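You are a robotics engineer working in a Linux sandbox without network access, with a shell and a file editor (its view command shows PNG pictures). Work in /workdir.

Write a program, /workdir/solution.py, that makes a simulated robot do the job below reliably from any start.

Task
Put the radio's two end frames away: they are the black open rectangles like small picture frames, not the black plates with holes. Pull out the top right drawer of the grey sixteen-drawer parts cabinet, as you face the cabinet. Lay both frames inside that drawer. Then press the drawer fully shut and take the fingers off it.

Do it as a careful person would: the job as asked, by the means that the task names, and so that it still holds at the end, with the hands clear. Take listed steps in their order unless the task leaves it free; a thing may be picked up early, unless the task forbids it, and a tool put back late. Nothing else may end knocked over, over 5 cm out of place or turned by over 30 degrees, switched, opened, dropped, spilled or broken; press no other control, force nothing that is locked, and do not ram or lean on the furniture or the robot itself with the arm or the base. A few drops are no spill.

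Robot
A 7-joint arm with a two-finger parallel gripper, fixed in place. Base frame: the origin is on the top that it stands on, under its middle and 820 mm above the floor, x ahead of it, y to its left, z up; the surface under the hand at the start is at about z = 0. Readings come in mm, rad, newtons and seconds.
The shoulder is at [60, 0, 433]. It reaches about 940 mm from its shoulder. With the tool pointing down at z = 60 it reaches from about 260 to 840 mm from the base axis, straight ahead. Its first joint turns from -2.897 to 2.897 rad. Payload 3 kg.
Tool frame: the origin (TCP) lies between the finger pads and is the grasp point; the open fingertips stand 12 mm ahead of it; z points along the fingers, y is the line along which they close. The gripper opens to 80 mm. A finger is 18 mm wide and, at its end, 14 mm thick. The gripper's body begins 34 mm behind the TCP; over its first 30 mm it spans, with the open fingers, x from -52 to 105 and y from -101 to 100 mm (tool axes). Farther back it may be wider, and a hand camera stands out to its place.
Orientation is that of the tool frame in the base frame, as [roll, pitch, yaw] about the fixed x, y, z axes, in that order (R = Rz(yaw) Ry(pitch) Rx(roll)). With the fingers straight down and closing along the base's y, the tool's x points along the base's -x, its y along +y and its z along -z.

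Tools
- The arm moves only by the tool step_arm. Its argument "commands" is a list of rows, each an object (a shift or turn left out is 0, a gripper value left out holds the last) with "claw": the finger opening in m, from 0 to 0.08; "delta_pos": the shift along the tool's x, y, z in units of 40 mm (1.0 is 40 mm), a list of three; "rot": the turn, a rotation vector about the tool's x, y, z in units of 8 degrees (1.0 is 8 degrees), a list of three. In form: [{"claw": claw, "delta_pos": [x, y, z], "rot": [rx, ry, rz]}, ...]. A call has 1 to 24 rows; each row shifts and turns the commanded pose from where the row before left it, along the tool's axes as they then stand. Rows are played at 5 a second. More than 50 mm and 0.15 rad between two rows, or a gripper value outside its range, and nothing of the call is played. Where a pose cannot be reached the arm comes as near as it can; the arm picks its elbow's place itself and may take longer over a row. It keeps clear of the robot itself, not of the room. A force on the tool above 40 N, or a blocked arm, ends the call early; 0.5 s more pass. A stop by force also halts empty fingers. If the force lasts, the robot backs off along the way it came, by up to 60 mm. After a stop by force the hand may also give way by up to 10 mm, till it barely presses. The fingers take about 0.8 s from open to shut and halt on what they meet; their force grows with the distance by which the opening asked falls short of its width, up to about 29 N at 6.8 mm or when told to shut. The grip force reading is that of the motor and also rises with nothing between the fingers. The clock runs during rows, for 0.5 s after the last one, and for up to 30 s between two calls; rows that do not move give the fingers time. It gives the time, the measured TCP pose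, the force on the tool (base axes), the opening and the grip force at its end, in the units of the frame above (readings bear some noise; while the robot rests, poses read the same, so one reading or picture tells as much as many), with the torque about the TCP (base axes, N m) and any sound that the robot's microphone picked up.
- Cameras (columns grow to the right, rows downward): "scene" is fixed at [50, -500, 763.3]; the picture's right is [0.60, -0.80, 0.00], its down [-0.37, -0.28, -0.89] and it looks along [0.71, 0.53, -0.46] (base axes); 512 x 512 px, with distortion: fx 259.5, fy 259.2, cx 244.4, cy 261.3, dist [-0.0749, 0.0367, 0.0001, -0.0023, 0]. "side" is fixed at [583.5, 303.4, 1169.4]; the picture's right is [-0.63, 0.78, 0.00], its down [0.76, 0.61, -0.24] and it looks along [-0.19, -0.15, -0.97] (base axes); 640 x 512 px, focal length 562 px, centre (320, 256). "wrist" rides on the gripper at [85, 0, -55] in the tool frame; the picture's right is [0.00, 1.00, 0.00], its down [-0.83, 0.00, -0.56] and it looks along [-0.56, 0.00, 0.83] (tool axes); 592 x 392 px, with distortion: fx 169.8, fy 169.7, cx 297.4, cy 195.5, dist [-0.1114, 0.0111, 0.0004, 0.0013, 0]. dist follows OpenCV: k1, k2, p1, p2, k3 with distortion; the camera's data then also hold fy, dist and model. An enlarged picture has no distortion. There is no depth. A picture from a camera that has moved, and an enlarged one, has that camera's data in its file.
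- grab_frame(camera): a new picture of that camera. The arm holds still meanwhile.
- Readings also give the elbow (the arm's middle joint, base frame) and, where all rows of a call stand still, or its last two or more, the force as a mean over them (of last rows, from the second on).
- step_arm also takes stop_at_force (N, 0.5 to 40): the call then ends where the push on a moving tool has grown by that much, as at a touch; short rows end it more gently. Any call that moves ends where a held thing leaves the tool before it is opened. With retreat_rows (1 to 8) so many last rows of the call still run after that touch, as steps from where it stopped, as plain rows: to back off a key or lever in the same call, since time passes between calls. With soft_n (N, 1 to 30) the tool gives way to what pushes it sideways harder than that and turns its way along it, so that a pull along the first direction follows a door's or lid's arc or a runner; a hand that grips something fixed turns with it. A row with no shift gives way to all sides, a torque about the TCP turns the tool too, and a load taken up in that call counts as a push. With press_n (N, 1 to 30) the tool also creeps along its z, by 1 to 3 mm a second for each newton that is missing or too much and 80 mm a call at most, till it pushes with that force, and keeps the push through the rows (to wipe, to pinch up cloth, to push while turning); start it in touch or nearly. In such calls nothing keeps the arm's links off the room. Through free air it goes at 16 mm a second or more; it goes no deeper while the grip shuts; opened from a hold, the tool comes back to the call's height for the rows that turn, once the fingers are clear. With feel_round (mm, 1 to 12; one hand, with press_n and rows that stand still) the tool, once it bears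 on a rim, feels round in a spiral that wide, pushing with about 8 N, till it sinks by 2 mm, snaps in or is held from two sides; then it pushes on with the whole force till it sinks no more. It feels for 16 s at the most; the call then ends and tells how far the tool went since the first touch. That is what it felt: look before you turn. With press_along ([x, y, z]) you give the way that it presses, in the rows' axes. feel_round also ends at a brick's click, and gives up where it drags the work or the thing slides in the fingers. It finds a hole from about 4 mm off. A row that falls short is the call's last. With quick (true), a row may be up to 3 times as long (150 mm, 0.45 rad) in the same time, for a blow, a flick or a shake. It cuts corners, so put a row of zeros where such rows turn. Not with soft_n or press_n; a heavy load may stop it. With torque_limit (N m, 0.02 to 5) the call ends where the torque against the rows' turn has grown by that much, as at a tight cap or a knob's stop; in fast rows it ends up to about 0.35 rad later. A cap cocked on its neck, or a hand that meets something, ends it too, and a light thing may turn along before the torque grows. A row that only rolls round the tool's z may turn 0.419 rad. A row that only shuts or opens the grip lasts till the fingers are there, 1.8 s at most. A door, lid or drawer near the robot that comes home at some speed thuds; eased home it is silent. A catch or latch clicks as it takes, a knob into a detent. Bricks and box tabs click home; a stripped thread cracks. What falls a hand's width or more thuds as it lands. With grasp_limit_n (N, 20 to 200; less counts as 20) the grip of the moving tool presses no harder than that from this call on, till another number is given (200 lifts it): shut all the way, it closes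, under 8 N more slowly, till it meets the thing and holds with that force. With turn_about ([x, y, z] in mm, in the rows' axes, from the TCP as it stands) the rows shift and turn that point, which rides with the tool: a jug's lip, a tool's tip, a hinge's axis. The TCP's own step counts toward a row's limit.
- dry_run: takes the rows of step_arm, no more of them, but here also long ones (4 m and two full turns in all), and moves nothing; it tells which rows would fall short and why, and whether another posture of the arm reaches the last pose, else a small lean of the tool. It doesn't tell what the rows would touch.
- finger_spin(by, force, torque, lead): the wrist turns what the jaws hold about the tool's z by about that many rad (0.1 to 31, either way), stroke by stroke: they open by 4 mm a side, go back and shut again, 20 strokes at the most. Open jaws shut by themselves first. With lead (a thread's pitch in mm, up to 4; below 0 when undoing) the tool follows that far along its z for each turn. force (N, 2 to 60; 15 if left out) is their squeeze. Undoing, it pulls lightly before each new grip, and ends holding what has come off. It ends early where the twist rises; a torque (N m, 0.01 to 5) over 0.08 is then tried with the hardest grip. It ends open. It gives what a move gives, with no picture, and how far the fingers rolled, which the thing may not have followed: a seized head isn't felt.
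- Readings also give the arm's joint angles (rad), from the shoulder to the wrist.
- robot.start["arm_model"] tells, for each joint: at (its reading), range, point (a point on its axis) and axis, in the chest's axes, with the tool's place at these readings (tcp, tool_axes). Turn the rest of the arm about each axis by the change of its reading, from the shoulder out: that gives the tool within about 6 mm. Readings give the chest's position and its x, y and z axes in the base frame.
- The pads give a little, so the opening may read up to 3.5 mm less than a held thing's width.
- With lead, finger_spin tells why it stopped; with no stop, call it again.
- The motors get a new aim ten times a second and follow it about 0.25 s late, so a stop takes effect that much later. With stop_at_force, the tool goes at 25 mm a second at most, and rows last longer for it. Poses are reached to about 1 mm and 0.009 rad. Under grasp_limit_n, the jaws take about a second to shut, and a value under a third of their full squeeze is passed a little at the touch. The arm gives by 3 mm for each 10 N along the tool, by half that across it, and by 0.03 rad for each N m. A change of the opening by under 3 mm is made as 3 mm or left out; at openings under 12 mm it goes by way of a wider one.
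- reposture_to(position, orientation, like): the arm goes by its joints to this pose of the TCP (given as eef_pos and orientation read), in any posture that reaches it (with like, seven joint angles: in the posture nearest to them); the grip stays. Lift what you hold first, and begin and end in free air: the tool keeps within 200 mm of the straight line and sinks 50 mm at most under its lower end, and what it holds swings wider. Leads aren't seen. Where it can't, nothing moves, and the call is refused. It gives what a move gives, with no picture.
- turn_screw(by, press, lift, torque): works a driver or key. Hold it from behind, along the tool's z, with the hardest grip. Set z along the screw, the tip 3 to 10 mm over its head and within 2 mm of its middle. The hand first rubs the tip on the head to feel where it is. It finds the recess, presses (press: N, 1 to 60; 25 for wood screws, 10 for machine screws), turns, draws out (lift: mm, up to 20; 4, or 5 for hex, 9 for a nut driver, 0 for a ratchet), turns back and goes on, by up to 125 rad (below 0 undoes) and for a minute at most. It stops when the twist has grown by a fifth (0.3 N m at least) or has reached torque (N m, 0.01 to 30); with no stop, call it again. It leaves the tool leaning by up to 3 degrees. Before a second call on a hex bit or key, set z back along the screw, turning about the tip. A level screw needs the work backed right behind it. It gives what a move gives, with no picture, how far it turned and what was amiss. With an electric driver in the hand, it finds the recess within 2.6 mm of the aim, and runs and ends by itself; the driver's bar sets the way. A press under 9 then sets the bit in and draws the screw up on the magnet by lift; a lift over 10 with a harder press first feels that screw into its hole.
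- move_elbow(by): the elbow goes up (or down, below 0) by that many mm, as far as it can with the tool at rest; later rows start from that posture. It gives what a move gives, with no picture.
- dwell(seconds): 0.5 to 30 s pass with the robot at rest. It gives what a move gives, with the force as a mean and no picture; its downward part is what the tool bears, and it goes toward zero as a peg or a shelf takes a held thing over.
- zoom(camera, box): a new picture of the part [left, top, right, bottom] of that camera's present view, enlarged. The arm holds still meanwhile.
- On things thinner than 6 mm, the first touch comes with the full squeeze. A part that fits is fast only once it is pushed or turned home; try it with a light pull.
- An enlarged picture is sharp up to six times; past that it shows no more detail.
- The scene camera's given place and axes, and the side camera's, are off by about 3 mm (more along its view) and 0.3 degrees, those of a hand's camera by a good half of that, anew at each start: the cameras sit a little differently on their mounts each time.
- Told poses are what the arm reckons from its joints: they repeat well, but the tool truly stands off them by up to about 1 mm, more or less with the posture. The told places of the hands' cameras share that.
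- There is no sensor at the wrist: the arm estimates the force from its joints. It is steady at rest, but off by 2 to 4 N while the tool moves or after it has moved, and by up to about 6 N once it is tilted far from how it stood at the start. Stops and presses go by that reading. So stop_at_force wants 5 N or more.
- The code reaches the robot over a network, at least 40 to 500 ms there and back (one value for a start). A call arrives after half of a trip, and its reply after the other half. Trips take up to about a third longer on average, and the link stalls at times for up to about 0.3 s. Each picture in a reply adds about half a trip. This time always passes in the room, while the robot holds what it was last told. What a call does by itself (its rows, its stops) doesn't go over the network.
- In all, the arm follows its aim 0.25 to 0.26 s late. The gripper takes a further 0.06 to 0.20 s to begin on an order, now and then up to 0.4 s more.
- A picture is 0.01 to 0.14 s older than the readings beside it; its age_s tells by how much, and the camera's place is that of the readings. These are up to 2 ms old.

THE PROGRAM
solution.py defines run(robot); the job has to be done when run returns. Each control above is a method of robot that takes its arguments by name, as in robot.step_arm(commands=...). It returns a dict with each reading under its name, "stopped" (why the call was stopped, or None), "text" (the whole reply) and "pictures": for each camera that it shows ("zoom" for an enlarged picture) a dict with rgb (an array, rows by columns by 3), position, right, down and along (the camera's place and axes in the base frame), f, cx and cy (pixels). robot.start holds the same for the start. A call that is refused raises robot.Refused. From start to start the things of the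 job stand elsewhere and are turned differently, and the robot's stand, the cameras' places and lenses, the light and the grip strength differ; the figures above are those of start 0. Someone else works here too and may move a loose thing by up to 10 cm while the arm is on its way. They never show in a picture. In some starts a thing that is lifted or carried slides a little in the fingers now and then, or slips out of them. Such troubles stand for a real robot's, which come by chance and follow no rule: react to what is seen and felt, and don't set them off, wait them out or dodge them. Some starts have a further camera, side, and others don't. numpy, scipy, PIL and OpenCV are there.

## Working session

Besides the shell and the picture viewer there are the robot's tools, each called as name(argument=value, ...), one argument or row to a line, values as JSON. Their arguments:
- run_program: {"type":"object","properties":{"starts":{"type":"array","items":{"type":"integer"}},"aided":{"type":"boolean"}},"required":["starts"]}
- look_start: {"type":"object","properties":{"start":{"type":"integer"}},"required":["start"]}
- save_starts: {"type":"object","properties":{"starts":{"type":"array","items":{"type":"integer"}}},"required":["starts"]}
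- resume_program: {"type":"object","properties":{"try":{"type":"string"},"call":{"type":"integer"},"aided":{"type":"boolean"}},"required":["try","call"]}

Start 0 reads:
time: 0.0
eef_pos: [395.9, -49.7, 558.3]
orientation: [3.14, 0.0, 3.141]
contact_force: [0.0, 0.0, 0.0]
ft_torque: [0.0, 0.0, 0.0]
finger_gap: 80.2
grip_force: 0.1
joint angles: [0.03, -0.702, -0.127, 2.382, -0.082, 1.459, -0.059]
elbow: [-80.8, -15.0, 727.0]
chest position: [-0.1, 0.1, 432.9]
chest axes: [[1.0, 0.0, 0.0], [0.0, 1.0, 0.0], [0.0, 0.0, 1.0]]
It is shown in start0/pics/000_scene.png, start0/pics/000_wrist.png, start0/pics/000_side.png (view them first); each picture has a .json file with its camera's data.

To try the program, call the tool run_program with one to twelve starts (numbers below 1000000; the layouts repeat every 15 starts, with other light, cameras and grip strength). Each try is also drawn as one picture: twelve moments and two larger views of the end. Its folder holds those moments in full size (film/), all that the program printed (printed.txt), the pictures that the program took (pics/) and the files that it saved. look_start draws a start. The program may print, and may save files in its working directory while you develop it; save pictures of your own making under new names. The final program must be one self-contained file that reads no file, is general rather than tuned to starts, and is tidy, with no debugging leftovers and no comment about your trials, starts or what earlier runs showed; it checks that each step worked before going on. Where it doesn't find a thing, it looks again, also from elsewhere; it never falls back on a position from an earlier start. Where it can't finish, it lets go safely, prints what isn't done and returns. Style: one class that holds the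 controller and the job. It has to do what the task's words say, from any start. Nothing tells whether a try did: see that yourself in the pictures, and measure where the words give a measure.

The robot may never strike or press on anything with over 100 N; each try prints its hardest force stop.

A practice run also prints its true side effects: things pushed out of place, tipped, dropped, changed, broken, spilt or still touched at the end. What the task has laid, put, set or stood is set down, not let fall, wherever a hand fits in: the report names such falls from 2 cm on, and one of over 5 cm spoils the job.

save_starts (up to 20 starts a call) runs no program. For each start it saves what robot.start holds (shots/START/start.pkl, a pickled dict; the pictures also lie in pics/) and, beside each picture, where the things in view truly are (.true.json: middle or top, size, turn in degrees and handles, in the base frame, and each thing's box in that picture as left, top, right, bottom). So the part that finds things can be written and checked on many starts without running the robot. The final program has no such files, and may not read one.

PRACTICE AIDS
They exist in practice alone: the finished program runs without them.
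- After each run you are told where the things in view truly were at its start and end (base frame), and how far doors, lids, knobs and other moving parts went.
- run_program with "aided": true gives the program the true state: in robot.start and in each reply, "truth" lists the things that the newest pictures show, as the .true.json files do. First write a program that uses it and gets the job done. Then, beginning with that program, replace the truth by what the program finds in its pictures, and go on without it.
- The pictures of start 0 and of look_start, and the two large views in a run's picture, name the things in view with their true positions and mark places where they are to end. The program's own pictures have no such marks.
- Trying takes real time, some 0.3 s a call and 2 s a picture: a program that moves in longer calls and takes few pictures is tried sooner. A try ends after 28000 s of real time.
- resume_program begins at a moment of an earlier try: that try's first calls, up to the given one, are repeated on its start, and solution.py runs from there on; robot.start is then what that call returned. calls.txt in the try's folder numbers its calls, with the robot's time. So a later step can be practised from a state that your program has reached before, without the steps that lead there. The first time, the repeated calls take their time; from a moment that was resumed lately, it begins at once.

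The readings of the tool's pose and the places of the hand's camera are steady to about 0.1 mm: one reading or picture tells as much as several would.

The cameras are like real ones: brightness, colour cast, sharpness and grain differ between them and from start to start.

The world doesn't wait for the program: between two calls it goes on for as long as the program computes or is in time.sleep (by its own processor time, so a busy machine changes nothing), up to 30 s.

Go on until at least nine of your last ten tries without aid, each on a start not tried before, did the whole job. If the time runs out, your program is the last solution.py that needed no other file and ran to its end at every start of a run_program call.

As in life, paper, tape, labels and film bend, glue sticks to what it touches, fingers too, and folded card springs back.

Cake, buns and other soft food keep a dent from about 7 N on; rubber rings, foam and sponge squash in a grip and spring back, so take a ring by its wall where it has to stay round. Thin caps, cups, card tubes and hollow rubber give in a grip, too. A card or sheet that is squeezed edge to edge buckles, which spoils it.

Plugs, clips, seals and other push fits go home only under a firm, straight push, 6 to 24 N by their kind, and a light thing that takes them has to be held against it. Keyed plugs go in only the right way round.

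```bash
cd /workdir; ls -laR . | head -50; cat start0/pics/*.json; nproc; python3 -c "import cv2, scipy, numpy; print(cv2.__version__, scipy.__version__, numpy.__version__)"; python3 --version
```

```text
.:
total 16
drwxr-xr-x  4 agent agent 4096 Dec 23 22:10 .
drwxr-xr-x 22 root  root  4096 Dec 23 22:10 ..
drwxr-xr-x  2 agent agent 4096 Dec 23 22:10 pics
drwxr-xr-x  3 agent agent 4096 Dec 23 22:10 start0

./pics:
total 8
drwxr-xr-x 2 agent agent 4096 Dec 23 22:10 .
drwxr-xr-x 4 agent agent 4096 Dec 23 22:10 ..

./start0:
total 12
drwxr-xr-x 3 agent agent 4096 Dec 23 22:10 .
drwxr-xr-x 4 agent agent 4096 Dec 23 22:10 ..
drwxr-xr-x 2 agent agent 4096 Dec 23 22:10 pics

./start0/pics:
total 1220
drwxr-xr-x 2 agent agent   4096 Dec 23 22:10 .
drwxr-xr-x 3 agent agent   4096 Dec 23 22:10 ..
-rw-r--r-- 1 agent agent    274 Jan  1  1970 000_scene.json
-rw-r--r-- 1 agent agent 353218 Jan  1  1970 000_scene.png
-rw-r--r-- 1 agent agent    194 Jan  1  1970 000_side.json
-rw-r--r-- 1 agent agent 607170 Jan  1  1970 000_side.png
-rw-r--r-- 1 agent agent    268 Jan  1  1970 000_wrist.json
-rw-r--r-- 1 agent agent 261752 Jan  1  1970 000_wrist.png
{"position": [50.0, -500.0, 763.3], "right": [0.6006, -0.7995, 0.0], "down": [-0.3672, -0.2758, -0.8883], "along": [0.7102, 0.5336, -0.4592], "f": 259.5, "cx": 244.4, "cy": 261.3, "fy": 259.2, "dist": [-0.0749, 0.0367, 0.0001, -0.0023, 0], "model": "radial", "age_s": 0.033}{"position": [583.5, 303.4, 1169.4], "right": [-0.626, 0.7798, 0.0], "down": [0.7568, 0.6076, -0.2411], "along": [-0.188, -0.1509, -0.9705], "f": 561.6, "cx": 320.0, "cy": 256.0, "age_s": 0.035}{"position": [310.6, -49.9, 613.8], "right": [0.0001, 1.0, 0.0014], "down": [0.827, -0.0009, 0.5621], "along": [0.5621, 0.0012, -0.827], "f": 169.8, "cx": 297.4, "cy": 195.5, "fy":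 169.7, "dist": [-0.1114, 0.0111, 0.0004, 0.0013, 0], "model": "radial", "age_s": 0.027}2
4.12.0 1.16.1 2.3.5
Python 3.13.15
```

View /workdir/start0/pics/000_scene.png

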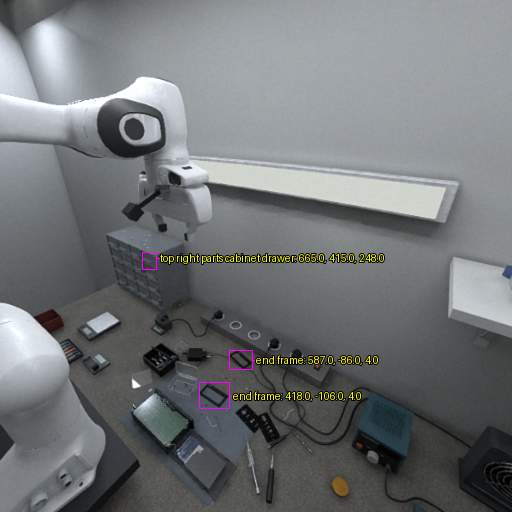

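View /workdir/start0/pics/000_wrist.png

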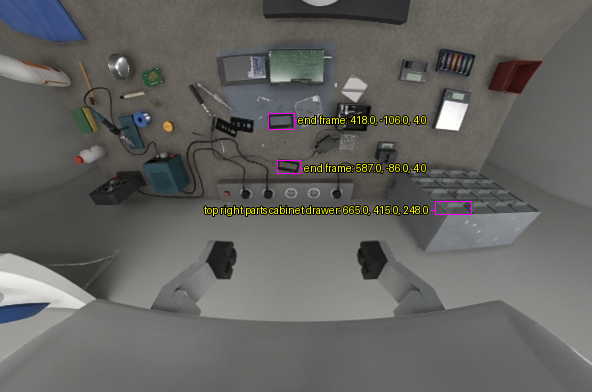

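View /workdir/start0/pics/000_side.png

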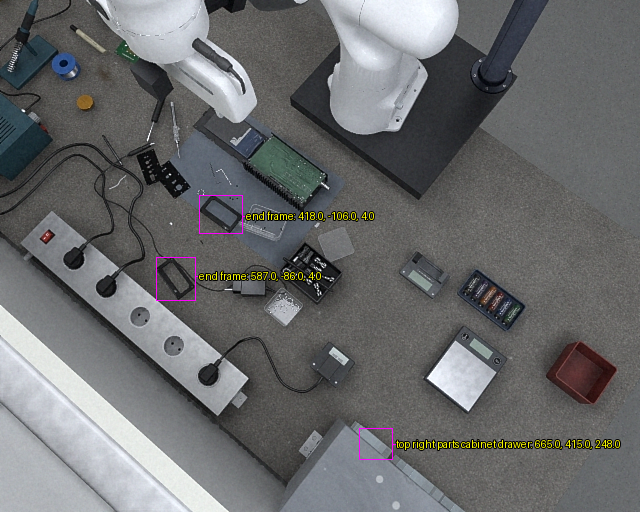

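save_starts(
  starts=[0,1,2,3,4,5,6,7,8,9,10,11,12,13,14,15,16,17,18,19],
)

```text
shots/0: start.pkl, pics/000_scene.true.json, pics/000_wrist.true.json, pics/000_side.true.json
shots/1: start.pkl, pics/000_scene.true.json, pics/000_wrist.true.json, pics/000_side.true.json
shots/2: start.pkl, pics/000_scene.true.json, pics/000_wrist.true.json, pics/000_side.true.json
shots/3: start.pkl, pics/000_scene.true.json, pics/000_wrist.true.json, pics/000_side.true.json
shots/4: start.pkl, pics/000_scene.true.json, pics/000_wrist.true.json, pics/000_side.true.json
shots/5: start.pkl, pics/000_scene.true.json, pics/000_wrist.true.json, pics/000_side.true.json
shots/6: start.pkl, pics/000_scene.true.json, pics/000_wrist.true.json, pics/000_side.true.json
shots/7: start.pkl, pics/000_scene.true.json, pics/000_wrist.true.json, pics/000_side.true.json
shots/8: start.pkl, pics/000_scene.true.json, pics/000_wrist.true.json, pics/000_side.true.json
shots/9: start.pkl, pics/000_scene.true.json, pics/000_wrist.true.json, pics/000_side.true.json
shots/10: start.pkl, pics/000_scene.true.json, pics/000_wrist.true.json, pics/000_side.true.json
shots/11: start.pkl, pics/000_scene.true.json, pics/000_wrist.true.json, pics/000_side.true.json
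shots/12: start.pkl, pics/000_scene.true.json, pics/000_wrist.true.json, pics/000_side.true.json
shots/13: start.pkl, pics/000_scene.true.json, pics/000_wrist.true.json, pics/000_side.true.json
shots/14: start.pkl, pics/000_scene.true.json, pics/000_wrist.true.json, pics/000_side.true.json
shots/15: start.pkl, pics/000_scene.true.json, pics/000_wrist.true.json, pics/000_side.true.json
shots/16: start.pkl, pics/000_scene.true.json, pics/000_wrist.true.json, pics/000_side.true.json
shots/17: start.pkl, pics/000_scene.true.json, pics/000_wrist.true.json, pics/000_side.true.json
shots/18: start.pkl, pics/000_scene.true.json, pics/000_wrist.true.json, pics/000_side.true.json
shots/19: start.pkl, pics/000_scene.true.json, pics/000_wrist.true.json, pics/000_side.true.json
```

```bash
cd /workdir; ls shots/0 shots/0/pics; cat shots/0/pics/000_scene.true.json; echo; cat shots/0/pics/000_wrist.true.json; echo; python3 -c "
import pickle
s=pickle.load(open('shots/0/start.pkl','rb'))
for k,v in s.items():
    if k=='pictures':
        for c,p in v.items():
            print(c,{a:(b.shape if a=='rgb' else b) for a,b in p.items()})
    else: print(k,':',v)
"
```

```text
shots/0:
pics
start.pkl

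shots/0/pics:
000_scene.json
000_scene.png
000_scene.true.json
000_side.json
000_side.png
000_side.true.json
000_wrist.json
000_wrist.png
000_wrist.true.json
{"time_s": 0.0, "things": [{"name": "top right parts cabinet drawer", "centre": [665.0, 415.0, 248.0], "handles": [[582.0, 415.0, 263.0]], "moves": "slides", "axis": [-1.0, 0.0, 0.0], "now": 0.0, "shut_open": [0.0, 125.0], "box": [142, 252, 156, 269]}, {"name": "end frame", "centre": [418.0, -106.0, 4.0], "size": [86.0, 48.0, 5.0], "yaw": -87.0, "tilt": 0, "foot_top_z": [2.0, 7.0], "box": [199, 382, 229, 408]}, {"name": "end frame", "centre": [587.0, -86.0, 4.0], "size": [84.0, 44.0, 5.0], "yaw": 77.0, "tilt": 3, "foot_top_z": [0.0, 8.0], "box": [229, 350, 252, 369]}]}
{"time_s": 0.0, "things": [{"name": "top right parts cabinet drawer", "centre": [665.0, 415.0, 248.0], "handles": [[582.0, 415.0, 263.0]], "moves": "slides", "axis": [-1.0, 0.0, 0.0], "now": 0.0, "shut_open": [0.0, 125.0], "box": [435, 201, 471, 214]}, {"name": "end frame", "centre": [418.0, -106.0, 4.0], "size": [86.0, 48.0, 5.0], "yaw": -87.0, "tilt": 0, "foot_top_z": [2.0, 7.0], "box": [268, 113, 294, 129]}, {"name": "end frame", "centre": [587.0, -86.0, 4.0], "size": [84.0, 44.0, 5.0], "yaw": 77.0, "tilt": 3, "foot_top_z": [0.0, 8.0], "box": [277, 160, 300, 173]}]}
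stopped : None
text : time: 0.0
eef_pos: [395.9, -49.7, 558.3]
orientation: [3.14, 0.0, 3.141]
contact_force: [0.0, 0.0, 0.0]
ft_torque: [0.0, 0.0, 0.0]
finger_gap: 80.2
grip_force: 0.1
joint angles: [0.03, -0.702, -0.127, 2.382, -0.082, 1.459, -0.059]
elbow: [-80.8, -15.0, 727.0]
chest position: [-0.1, 0.1, 432.9]
chest axes: [[1.0, 0.0, 0.0], [0.0, 1.0, 0.0], [0.0, 0.0, 1.0]]
time : 0.0
eef_pos : [395.9, -49.7, 558.3]
orientation : [3.14, 0.0, 3.141]
contact_force : [0.0, 0.0, 0.0]
ft_torque : [0.0, 0.0, 0.0]
finger_gap : 80.2
grip_force : 0.1
joint angles : [0.03, -0.702, -0.127, 2.382, -0.082, 1.459, -0.059]
elbow : [-80.8, -15.0, 727.0]
chest position : [-0.1, 0.1, 432.9]
chest axes : [[1.0, 0.0, 0.0], [0.0, 1.0, 0.0], [0.0, 0.0, 1.0]]
scene {'position': array([  50. , -500. ,  763.3]), 'right': array([ 0.6006, -0.7995,  0.    ]), 'down': array([-0.3672, -0.2758, -0.8883]), 'along': array([ 0.7102,  0.5336, -0.4592]), 'f': 259.5, 'cx': 244.4, 'cy': 261.3, 'fy': 259.2, 'dist': array([-0.0749,  0.0367,  0.0001, -0.0023,  0.    ]), 'model': 'radial', 'age_s': 0.033, 'rgb': (512, 512, 3)}
wrist {'position': array([310.6, -49.9, 613.8]), 'right': array([1.0e-04, 1.0e+00, 1.4e-03]), 'down': array([ 0.827 , -0.0009,  0.5621]), 'along': array([ 0.5621,  0.0012, -0.827 ]), 'f': 169.8, 'cx': 297.4, 'cy': 195.5, 'fy': 169.7, 'dist': array([-0.1114,  0.0111,  0.0004,  0.0013,  0.    ]), 'model': 'radial', 'age_s': 0.027, 'rgb': (392, 592, 3)}
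side {'position': array([ 583.5,  303.4, 1169.4]), 'right': array([-0.626 ,  0.7798,  0.    ]), 'down': array([ 0.7568,  0.6076, -0.2411]), 'along': array([-0.188 , -0.1509, -0.9705]), 'f': 561.6, 'cx': 320.0, 'cy': 256.0, 'age_s': 0.035, 'rgb': (512, 640, 3)}
arm_model : {'at': [0.02915, -0.70215, -0.12828, 2.38237, -0.08168, 1.4584, -0.06004], 'range': [[-2.86234, 2.86234], [-1.72788, 1.72788], [-2.86234, 2.86234], [0.10472, 3.03687], [-2.86234, 2.86234], [-0.57596, 3.12414], [-3.64774, 2.07694]], 'point': [[60.0, 0.0, 0.0], [60.0, 0.0, 0.0], [-144.0, -6.0, 241.3], [-81.2, -14.7, 294.1], [308.5, -44.8, 332.5], [308.5, -44.8, 332.5], [396.3, -49.8, 225.4]], 'axis': [[0.0, 0.0, 1.0], [-0.0292, 0.9996, 0.0], [-0.6456, -0.0188, 0.7635], [0.0687, 0.9942, 0.0826], [0.9918, -0.0591, -0.1129], [0.0597, 0.9982, 0.0016], [-0.0006, 0.0016, -1.0]], 'slides': [False, False, False, False, False, False, False], 'tcp': [396.2, -49.7, 125.4], 'tool_axes': [[-1.0, -0.0004, 0.0006], [-0.0004, 1.0, 0.0016], [-0.0006, 0.0016, -1.0]]}
```

```bash
cd /workdir; python3 -c "
import pickle,json,glob
for i in range(20):
    s=pickle.load(open(f'shots/{i}/start.pkl','rb'))
    print(i,s['eef_pos'],s['orientation'],list(s['pictures']), s['pictures']['scene']['position'], s['pictures'].get('side',{}).get('position'), s['pictures']['wrist']['f'],s['pictures']['wrist']['rgb'].shape)
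    seen=set()
    for f in glob.glob(f'shots/{i}/pics/*.true.json'):
        for t in json.load(open(f))['things']:
            t.pop('box')
            k=json.dumps(t)
            if k not in seen:
                seen.add(k); print('    ',k)
"
```

```text
0 [395.9, -49.7, 558.3] [3.14, 0.0, 3.141] ['scene', 'wrist', 'side'] [  50.  -500.   763.3] [ 583.5  303.4 1169.4] 169.8 (392, 592, 3)
     {"name": "top right parts cabinet drawer", "centre": [665.0, 415.0, 248.0], "handles": [[582.0, 415.0, 263.0]], "moves": "slides", "axis": [-1.0, 0.0, 0.0], "now": 0.0, "shut_open": [0.0, 125.0]}
     {"name": "end frame", "centre": [418.0, -106.0, 4.0], "size": [86.0, 48.0, 5.0], "yaw": -87.0, "tilt": 0, "foot_top_z": [2.0, 7.0]}
     {"name": "end frame", "centre": [587.0, -86.0, 4.0], "size": [84.0, 44.0, 5.0], "yaw": 77.0, "tilt": 3, "foot_top_z": [0.0, 8.0]}
1 [402.2, 307.3, 505.6] [-3.142, -0.002, 3.142] ['scene', 'wrist', 'side'] [ 400.  -500.   923.4] [ 500.6  350.8 1162.2] 169.8 (392, 592, 3)
     {"name": "top right parts cabinet drawer", "centre": [247.0, 693.0, 248.0], "handles": [[189.0, 634.0, 263.0]], "moves": "slides", "axis": [-0.71, -0.71, 0.0], "now": 0.0, "shut_open": [0.0, 125.0]}
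     {"name": "end frame", "centre": [441.0, 150.0, 4.0], "size": [86.0, 48.0, 5.0], "yaw": -42.0, "tilt": 0, "foot_top_z": [2.0, 7.0]}Traceback (most recent call last):
  File "<string>", line 9, in <module>
    t.pop('box')
    ~~~~~^^^^^^^
KeyError: 'box'
```

```bash
cd /workdir; python3 -c "
import pickle,json,glob
for i in range(20):
    s=pickle.load(open(f'shots/{i}/start.pkl','rb'))
    print(i,s['eef_pos'],s['orientation'],list(s['pictures']), s['pictures']['scene']['position'], s['pictures'].get('side',{}).get('position'), s['pictures']['wrist']['f'],s['pictures']['wrist']['rgb'].shape)
    seen=set()
    for f in glob.glob(f'shots/{i}/pics/*.true.json'):
        for t in json.load(open(f))['things']:
            t.pop('box',None)
            k=json.dumps(t)
            if k not in seen:
                seen.add(k); print('    ',k)
"
```

```text
0 [395.9, -49.7, 558.3] [3.14, 0.0, 3.141] ['scene', 'wrist', 'side'] [  50.  -500.   763.3] [ 583.5  303.4 1169.4] 169.8 (392, 592, 3)
     {"name": "top right parts cabinet drawer", "centre": [665.0, 415.0, 248.0], "handles": [[582.0, 415.0, 263.0]], "moves": "slides", "axis": [-1.0, 0.0, 0.0], "now": 0.0, "shut_open": [0.0, 125.0]}
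     {"name": "end frame", "centre": [418.0, -106.0, 4.0], "size": [86.0, 48.0, 5.0], "yaw": -87.0, "tilt": 0, "foot_top_z": [2.0, 7.0]}
     {"name": "end frame", "centre": [587.0, -86.0, 4.0], "size": [84.0, 44.0, 5.0], "yaw": 77.0, "tilt": 3, "foot_top_z": [0.0, 8.0]}
1 [402.2, 307.3, 505.6] [-3.142, -0.002, 3.142] ['scene', 'wrist', 'side'] [ 400.  -500.   923.4] [ 500.6  350.8 1162.2] 169.8 (392, 592, 3)
     {"name": "top right parts cabinet drawer", "centre": [247.0, 693.0, 248.0], "handles": [[189.0, 634.0, 263.0]], "moves": "slides", "axis": [-0.71, -0.71, 0.0], "now": 0.0, "shut_open": [0.0, 125.0]}
     {"name": "end frame", "centre": [441.0, 150.0, 4.0], "size": [86.0, 48.0, 5.0], "yaw": -42.0, "tilt": 0, "foot_top_z": [2.0, 7.0]}
     {"name": "top right parts cabinet drawer inside", "top": [249.0, 694.0, 231.0], "size": [83.0, 145.0], "yaw": -45.0}
     {"name": "end frame", "centre": [467.0, 369.0, 3.0], "size": [84.0, 44.0, 5.0], "yaw": 133.0, "tilt": 0, "foot_top_z": [0.0, 5.0]}
2 [465.7, 166.5, 606.1] [-3.142, 0.0, -3.14] ['scene', 'wrist', 'side'] [ 220.  -500.   923.4] [ 423.   292.3 1164.6] 169.8 (392, 592, 3)
     {"name": "top right parts cabinet drawer", "centre": [212.0, 728.0, 248.0], "handles": [[154.0, 669.0, 263.0]], "moves": "slides", "axis": [-0.71, -0.71, 0.0], "now": 0.0, "shut_open": [0.0, 125.0]}
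     {"name": "end frame", "centre": [406.0, 185.0, 4.0], "size": [86.0, 48.0, 5.0], "yaw": -42.0, "tilt": 0, "foot_top_z": [2.0, 7.0]}
     {"name": "top right parts cabinet drawer inside", "top": [213.0, 729.0, 231.0], "size": [83.0, 145.0], "yaw": -45.0}
     {"name": "end frame", "centre": [471.0, 281.0, 3.0], "size": [84.0, 44.0, 5.0], "yaw": 148.0, "tilt": 0, "foot_top_z": [0.0, 5.0]}
3 [-59.3, 384.3, 597.8] [-3.14, 0.0, -3.141] ['scene', 'wrist', 'side'] [ 400.  -500.   923.3] [ 313.9  441.6 1189.8] 169.8 (392, 592, 3)
     {"name": "top right parts cabinet drawer", "centre": [141.0, 799.0, 248.0], "handles": [[83.0, 740.0, 263.0]], "moves": "slides", "axis": [-0.71, -0.71, 0.0], "now": 0.0, "shut_open": [0.0, 125.0]}
     {"name": "end frame", "centre": [335.0, 256.0, 4.0], "size": [86.0, 48.0, 5.0], "yaw": -42.0, "tilt": 0, "foot_top_z": [2.0, 7.0]}
     {"name": "end frame", "centre": [375.0, 475.0, 3.0], "size": [84.0, 44.0, 5.0], "yaw": 152.0, "tilt": 0, "foot_top_z": [0.0, 5.0]}
4 [402.9, 288.4, 518.2] [3.141, 0.0, 3.14] ['scene', 'wrist', 'side'] [  50.  -650.   763.3] [ 529.3 -182.8 1137.8] 169.8 (392, 592, 3)
     {"name": "top right parts cabinet drawer", "centre": [665.0, 364.0, 248.0], "handles": [[582.0, 364.0, 263.0]], "moves": "slides", "axis": [-1.0, 0.0, 0.0], "now": 0.0, "shut_open": [0.0, 125.0]}
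     {"name": "end frame", "centre": [418.0, -156.0, 4.0], "size": [86.0, 48.0, 5.0], "yaw": -87.0, "tilt": 0, "foot_top_z": [2.0, 7.0]}
     {"name": "end frame", "centre": [574.0, -115.0, 4.0], "size": [84.0, 44.0, 5.0], "yaw": 80.0, "tilt": 2, "foot_top_z": [0.0, 9.0]}
     {"name": "red toroid core", "centre": [639.0, 464.0, 235.0], "size": [24.0, 21.0, 8.0], "yaw": -80.0, "tilt": 0, "foot_top_z": [231.0, 239.0]}
     {"name": "top third parts cabinet drawer", "centre": [665.0, 461.0, 248.0], "handles": [[582.0, 461.0, 263.0]], "moves": "slides", "axis": [-1.0, 0.0, 0.0], "now": 0.0, "shut_open": [0.0, 125.0]}
     {"name": "second right parts cabinet drawer", "centre": [665.0, 364.0, 175.0], "handles": [[582.0, 364.0, 190.0]], "moves": "slides", "axis": [-1.0, 0.0, 0.0], "now": 0.0, "shut_open": [0.0, 125.0]}
5 [503.6, -75.4, 544.4] [-3.141, 0.0, 3.141] ['scene', 'wrist', 'side'] [  50.  -650.   923.4] [ 509.   189.3 1179. ] 169.8 (392, 592, 3)
     {"name": "top right parts cabinet drawer", "centre": [665.0, 365.0, 248.0], "handles": [[582.0, 365.0, 263.0]], "moves": "slides", "axis": [-1.0, 0.0, 0.0], "now": 0.0, "shut_open": [0.0, 125.0]}
     {"name": "end frame", "centre": [418.0, -156.0, 4.0], "size": [86.0, 48.0, 5.0], "yaw": -87.0, "tilt": 0, "foot_top_z": [2.0, 7.0]}
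     {"name": "end frame", "centre": [605.0, -64.0, 3.0], "size": [84.0, 44.0, 5.0], "yaw": -74.0, "tilt": 0, "foot_top_z": [0.0, 5.0]}
6 [343.0, 414.0, 509.2] [3.141, 0.0, -3.14] ['scene', 'wrist', 'side'] [ 220.  -500.   923.4] [ 394.8  429.  1189.7] 169.8 (392, 592, 3)
     {"name": "top right parts cabinet drawer", "centre": [247.0, 693.0, 248.0], "handles": [[189.0, 634.0, 263.0]], "moves": "slides", "axis": [-0.71, -0.71, 0.0], "now": 0.0, "shut_open": [0.0, 125.0]}
     {"name": "end frame", "centre": [441.0, 150.0, 4.0], "size": [86.0, 48.0, 5.0], "yaw": -42.0, "tilt": 0, "foot_top_z": [2.0, 7.0]}
     {"name": "end frame", "centre": [537.0, 288.0, 5.0], "size": [84.0, 44.0, 5.0], "yaw": -154.0, "tilt": 3, "foot_top_z": [0.0, 9.0]}
     {"name": "second right parts cabinet drawer", "centre": [247.0, 693.0, 175.0], "handles": [[189.0, 634.0, 190.0]], "moves": "slides", "axis": [-0.71, -0.71, 0.0], "now": 0.0, "shut_open": [0.0, 125.0]}
7 [-82.8, 325.8, 560.3] [3.142, 0.0, -3.14] ['scene', 'wrist', 'side'] [ 400.  -650.   923.3] [ 372.6  313.2 1175.2] 169.8 (392, 592, 3)
     {"name": "top right parts cabinet drawer", "centre": [212.0, 728.0, 248.0], "handles": [[154.0, 669.0, 263.0]], "moves": "slides", "axis": [-0.71, -0.71, 0.0], "now": 0.0, "shut_open": [0.0, 125.0]}
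     {"name": "end frame", "centre": [406.0, 185.0, 4.0], "size": [86.0, 48.0, 5.0], "yaw": -42.0, "tilt": 0, "foot_top_z": [2.0, 7.0]}
     {"name": "top right parts cabinet drawer inside", "top": [213.0, 729.0, 231.0], "size": [83.0, 145.0], "yaw": -45.0}
     {"name": "end frame", "centre": [474.0, 330.0, 5.0], "size": [84.0, 44.0, 5.0], "yaw": -143.0, "tilt": 4, "foot_top_z": [0.0, 11.0]}
8 [361.3, 274.9, 551.1] [-3.142, 0.0, -3.142] ['scene', 'wrist', 'side'] [  50.  -650.   923.3] [ 548.2  297.5 1172.4] 169.8 (392, 592, 3)
     {"name": "top right parts cabinet drawer", "centre": [247.0, 693.0, 248.0], "handles": [[189.0, 634.0, 263.0]], "moves": "slides", "axis": [-0.71, -0.71, 0.0], "now": 0.0, "shut_open": [0.0, 125.0]}
     {"name": "end frame", "centre": [441.0, 150.0, 4.0], "size": [86.0, 48.0, 5.0], "yaw": -42.0, "tilt": 0, "foot_top_z": [2.0, 7.0]}
     {"name": "end frame", "centre": [559.0, 258.0, 5.0], "size": [84.0, 44.0, 5.0], "yaw": -142.0, "tilt": 3, "foot_top_z": [0.0, 10.0]}
9 [375.3, -39.5, 528.0] [3.14, 0.0, 3.141] ['scene', 'wrist', 'side'] [  50.  -500.   763.3] [ 470.6  196.2 1180.7] 169.8 (392, 592, 3)
     {"name": "top right parts cabinet drawer", "centre": [665.0, 364.0, 248.0], "handles": [[582.0, 364.0, 263.0]], "moves": "slides", "axis": [-1.0, 0.0, 0.0], "now": 0.0, "shut_open": [0.0, 125.0]}
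     {"name": "end frame", "centre": [418.0, -156.0, 4.0], "size": [86.0, 48.0, 5.0], "yaw": -87.0, "tilt": 0, "foot_top_z": [2.0, 7.0]}
     {"name": "end frame", "centre": [603.0, -3.0, 3.0], "size": [84.0, 44.0, 5.0], "yaw": 68.0, "tilt": 0, "foot_top_z": [0.0, 5.0]}
10 [-7.6, 375.6, 558.9] [3.141, 0.0, -3.141] ['scene', 'wrist', 'side'] [220.  500.  923.4] [ 404.2  407.6 1174.1] 169.8 (392, 592, 3)
     {"name": "top right parts cabinet drawer", "centre": [177.0, 763.0, 248.0], "handles": [[118.0, 705.0, 263.0]], "moves": "slides", "axis": [-0.71, -0.71, 0.0], "now": 0.0, "shut_open": [0.0, 125.0]}
     {"name": "end frame", "centre": [371.0, 221.0, 4.0], "size": [86.0, 48.0, 5.0], "yaw": -42.0, "tilt": 0, "foot_top_z": [2.0, 7.0]}
     {"name": "top right parts cabinet drawer inside", "top": [178.0, 764.0, 231.0], "size": [83.0, 145.0], "yaw": -45.0}
     {"name": "end frame", "centre": [397.0, 308.0, 3.0], "size": [84.0, 44.0, 5.0], "yaw": -140.0, "tilt": 0, "foot_top_z": [0.0, 5.0]}
11 [27.4, 513.8, 601.8] [-3.141, 0.0, 3.141] ['scene', 'wrist', 'side'] [ 400.  -650.   763.3] [ 595.   139.9 1134. ] 169.8 (392, 592, 3)
     {"name": "top right parts cabinet drawer", "centre": [283.0, 657.0, 248.0], "handles": [[224.0, 599.0, 263.0]], "moves": "slides", "axis": [-0.71, -0.71, 0.0], "now": 0.0, "shut_open": [0.0, 125.0]}
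     {"name": "end frame", "centre": [477.0, 115.0, 4.0], "size": [86.0, 48.0, 5.0], "yaw": -42.0, "tilt": 0, "foot_top_z": [2.0, 7.0]}
     {"name": "end frame", "centre": [538.0, 229.0, 6.0], "size": [84.0, 44.0, 5.0], "yaw": 30.0, "tilt": 4, "foot_top_z": [0.0, 11.0]}
12 [420.0, 268.5, 545.1] [-3.14, 0.0, -3.142] ['scene', 'wrist', 'side'] [  50.  -650.   923.3] [ 521.7  194.7 1178.2] 169.8 (392, 592, 3)
     {"name": "top right parts cabinet drawer", "centre": [665.0, 364.0, 248.0], "handles": [[582.0, 364.0, 263.0]], "moves": "slides", "axis": [-1.0, 0.0, 0.0], "now": 0.0, "shut_open": [0.0, 125.0]}
     {"name": "end frame", "centre": [418.0, -156.0, 4.0], "size": [86.0, 48.0, 5.0], "yaw": -87.0, "tilt": 0, "foot_top_z": [2.0, 7.0]}
     {"name": "end frame", "centre": [588.0, -33.0, 3.0], "size": [84.0, 44.0, 5.0], "yaw": -88.0, "tilt": 0, "foot_top_z": [0.0, 5.0]}
     {"name": "top third parts cabinet drawer", "centre": [665.0, 461.0, 248.0], "handles": [[582.0, 461.0, 263.0]], "moves": "slides", "axis": [-1.0, 0.0, 0.0], "now": 0.0, "shut_open": [0.0, 125.0]}
13 [424.9, 250.7, 499.4] [3.142, 0.0, 3.142] ['scene', 'wrist', 'side'] [ 220.  -500.   923.4] [ 497.7 -224.3 1144.7] 169.8 (392, 592, 3)
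     {"name": "top right parts cabinet drawer", "centre": [665.0, 364.0, 248.0], "handles": [[582.0, 364.0, 263.0]], "moves": "slides", "axis": [-1.0, 0.0, 0.0], "now": 0.0, "shut_open": [0.0, 125.0]}
     {"name": "end frame", "centre": [418.0, -156.0, 4.0], "size": [86.0, 48.0, 5.0], "yaw": -87.0, "tilt": 0, "foot_top_z": [2.0, 7.0]}
     {"name": "end frame", "centre": [597.0, -129.0, 4.0], "size": [84.0, 44.0, 5.0], "yaw": 67.0, "tilt": 4, "foot_top_z": [0.0, 8.0]}
     {"name": "top third parts cabinet drawer", "centre": [665.0, 461.0, 248.0], "handles": [[582.0, 461.0, 263.0]], "moves": "slides", "axis": [-1.0, 0.0, 0.0], "now": 0.0, "shut_open": [0.0, 125.0]}
     {"name": "second right parts cabinet drawer", "centre": [665.0, 364.0, 175.0], "handles": [[582.0, 364.0, 190.0]], "moves": "slides", "axis": [-1.0, 0.0, 0.0], "now": 0.0, "shut_open": [0.0, 125.0]}
     {"name": "charger's contact lid", "centre": [529.0, 235.0, 67.0], "handles": [[512.0, 235.0, 67.0]], "moves": "turns", "axis": [0.0, 1.0, 0.0], "pivot": [547.0, 235.0, 64.0], "now": -0.0, "shut_open": [0.0, 110.0]}
14 [453.7, 120.6, 578.6] [3.141, 0.0, 3.14] ['scene', 'wrist', 'side'] [  50.  -500.   923.4] [ 552.9  117.8 1181.8] 169.8 (392, 592, 3)
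     {"name": "top right parts cabinet drawer", "centre": [665.0, 364.0, 248.0], "handles": [[582.0, 364.0, 263.0]], "moves": "slides", "axis": [-1.0, 0.0, 0.0], "now": 0.0, "shut_open": [0.0, 125.0]}
     {"name": "end frame", "centre": [418.0, -156.0, 4.0], "size": [86.0, 48.0, 5.0], "yaw": -87.0, "tilt": 0, "foot_top_z": [2.0, 7.0]}
     {"name": "end frame", "centre": [615.0, -10.0, 3.0], "size": [84.0, 44.0, 5.0], "yaw": -94.0, "tilt": 0, "foot_top_z": [0.0, 5.0]}
15 [478.2, -133.1, 564.3] [3.141, -0.002, -3.14] ['scene', 'wrist', 'side'] [  50.9 -649.3  922.3] [ 545.5  275.2 1179. ] 169.8 (392, 592, 3)
     {"name": "top right parts cabinet drawer", "centre": [665.0, 415.0, 248.0], "handles": [[582.0, 415.0, 263.0]], "moves": "slides", "axis": [-1.0, 0.0, 0.0], "now": 0.0, "shut_open": [0.0, 125.0]}
     {"name": "end frame", "centre": [418.0, -106.0, 4.0], "size": [86.0, 48.0, 5.0], "yaw": -87.0, "tilt": 0, "foot_top_z": [2.0, 7.0]}
     {"name": "top right parts cabinet drawer inside", "top": [667.0, 415.0, 231.0], "size": [83.0, 145.0], "yaw": -90.0}
     {"name": "end frame", "centre": [587.0, -86.0, 4.0], "size": [84.0, 44.0, 5.0], "yaw": 77.0, "tilt": 3, "foot_top_z": [0.0, 8.0]}
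16 [470.7, 259.0, 558.9] [3.14, 0.002, -3.141] ['scene', 'wrist', 'side'] [  50.  -650.   923.3] [  57.9  618.5 1116.8] 169.8 (392, 592, 3)
     {"name": "top right parts cabinet drawer", "centre": [247.0, 693.0, 248.0], "handles": [[189.0, 634.0, 263.0]], "moves": "slides", "axis": [-0.71, -0.71, 0.0], "now": 0.0, "shut_open": [0.0, 125.0]}
     {"name": "end frame", "centre": [441.0, 150.0, 4.0], "size": [86.0, 48.0, 5.0], "yaw": -42.0, "tilt": 0, "foot_top_z": [2.0, 7.0]}
     {"name": "top right parts cabinet drawer inside", "top": [249.0, 694.0, 231.0], "size": [83.0, 145.0], "yaw": -45.0}
     {"name": "end frame", "centre": [467.0, 369.0, 3.0], "size": [84.0, 44.0, 5.0], "yaw": 133.0, "tilt": 0, "foot_top_z": [0.0, 5.0]}
17 [63.2, 375.9, 558.7] [3.138, 0.0, 3.141] ['scene', 'wrist', 'side'] [ 400.  -500.   923.4] [ 585.1  305.9 1116.8] 169.8 (392, 592, 3)
     {"name": "top right parts cabinet drawer", "centre": [212.0, 728.0, 248.0], "handles": [[154.0, 669.0, 263.0]], "moves": "slides", "axis": [-0.71, -0.71, 0.0], "now": 0.0, "shut_open": [0.0, 125.0]}
     {"name": "end frame", "centre": [406.0, 185.0, 4.0], "size": [86.0, 48.0, 5.0], "yaw": -42.0, "tilt": 0, "foot_top_z": [2.0, 7.0]}
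     {"name": "end frame", "centre": [471.0, 280.0, 3.0], "size": [84.0, 44.0, 5.0], "yaw": 148.0, "tilt": 0, "foot_top_z": [0.0, 5.0]}
18 [-105.9, 466.3, 506.8] [3.142, 0.0, -3.14] ['scene', 'wrist', 'side'] [ 400.  -500.   923.3] [ 209.5  638.2 1176.2] 169.8 (392, 592, 3)
     {"name": "top right parts cabinet drawer", "centre": [141.0, 799.0, 248.0], "handles": [[83.0, 740.0, 263.0]], "moves": "slides", "axis": [-0.71, -0.71, 0.0], "now": 0.0, "shut_open": [0.0, 125.0]}
     {"name": "end frame", "centre": [335.0, 256.0, 4.0], "size": [86.0, 48.0, 5.0], "yaw": -42.0, "tilt": 0, "foot_top_z": [2.0, 7.0]}
     {"name": "top right parts cabinet drawer inside", "top": [143.0, 800.0, 231.0], "size": [83.0, 145.0], "yaw": -45.0}
     {"name": "end frame", "centre": [375.0, 475.0, 3.0], "size": [84.0, 44.0, 5.0], "yaw": 152.0, "tilt": 0, "foot_top_z": [0.0, 5.0]}
19 [403.6, 75.8, 504.8] [3.14, 0.0, 3.14] ['scene', 'wrist', 'side'] [  50.  -650.   763.4] [ 117.4   65.8 1115.8] 169.8 (392, 592, 3)
     {"name": "top right parts cabinet drawer", "centre": [665.0, 364.0, 248.0], "handles": [[582.0, 364.0, 263.0]], "moves": "slides", "axis": [-1.0, 0.0, 0.0], "now": 0.0, "shut_open": [0.0, 125.0]}
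     {"name": "end frame", "centre": [418.0, -156.0, 4.0], "size": [86.0, 48.0, 5.0], "yaw": -87.0, "tilt": 0, "foot_top_z": [2.0, 7.0]}
     {"name": "end frame", "centre": [574.0, -115.0, 4.0], "size": [84.0, 44.0, 5.0], "yaw": 80.0, "tilt": 2, "foot_top_z": [0.0, 9.0]}
```

```bash
cd /workdir; mkdir -p dev; python3 -c "
import pickle,cv2,numpy as np
for cam,n in (('scene',4),('wrist',3),('side',3)):
    ims=[]
    for i in range(12):
        s=pickle.load(open(f'shots/{i}/start.pkl','rb'))
        im=s['pictures'][cam]['rgb'][:,:,::-1].copy()
        cv2.putText(im,str(i),(5,25),0,0.9,(0,255,255),2)
        ims.append(im)
    rows=[np.hstack(ims[k:k+n]) for k in range(0,12,n)]
    cv2.imwrite(f'dev/m_{cam}.png',np.vstack(rows))
"
```

```text
(no output)
```

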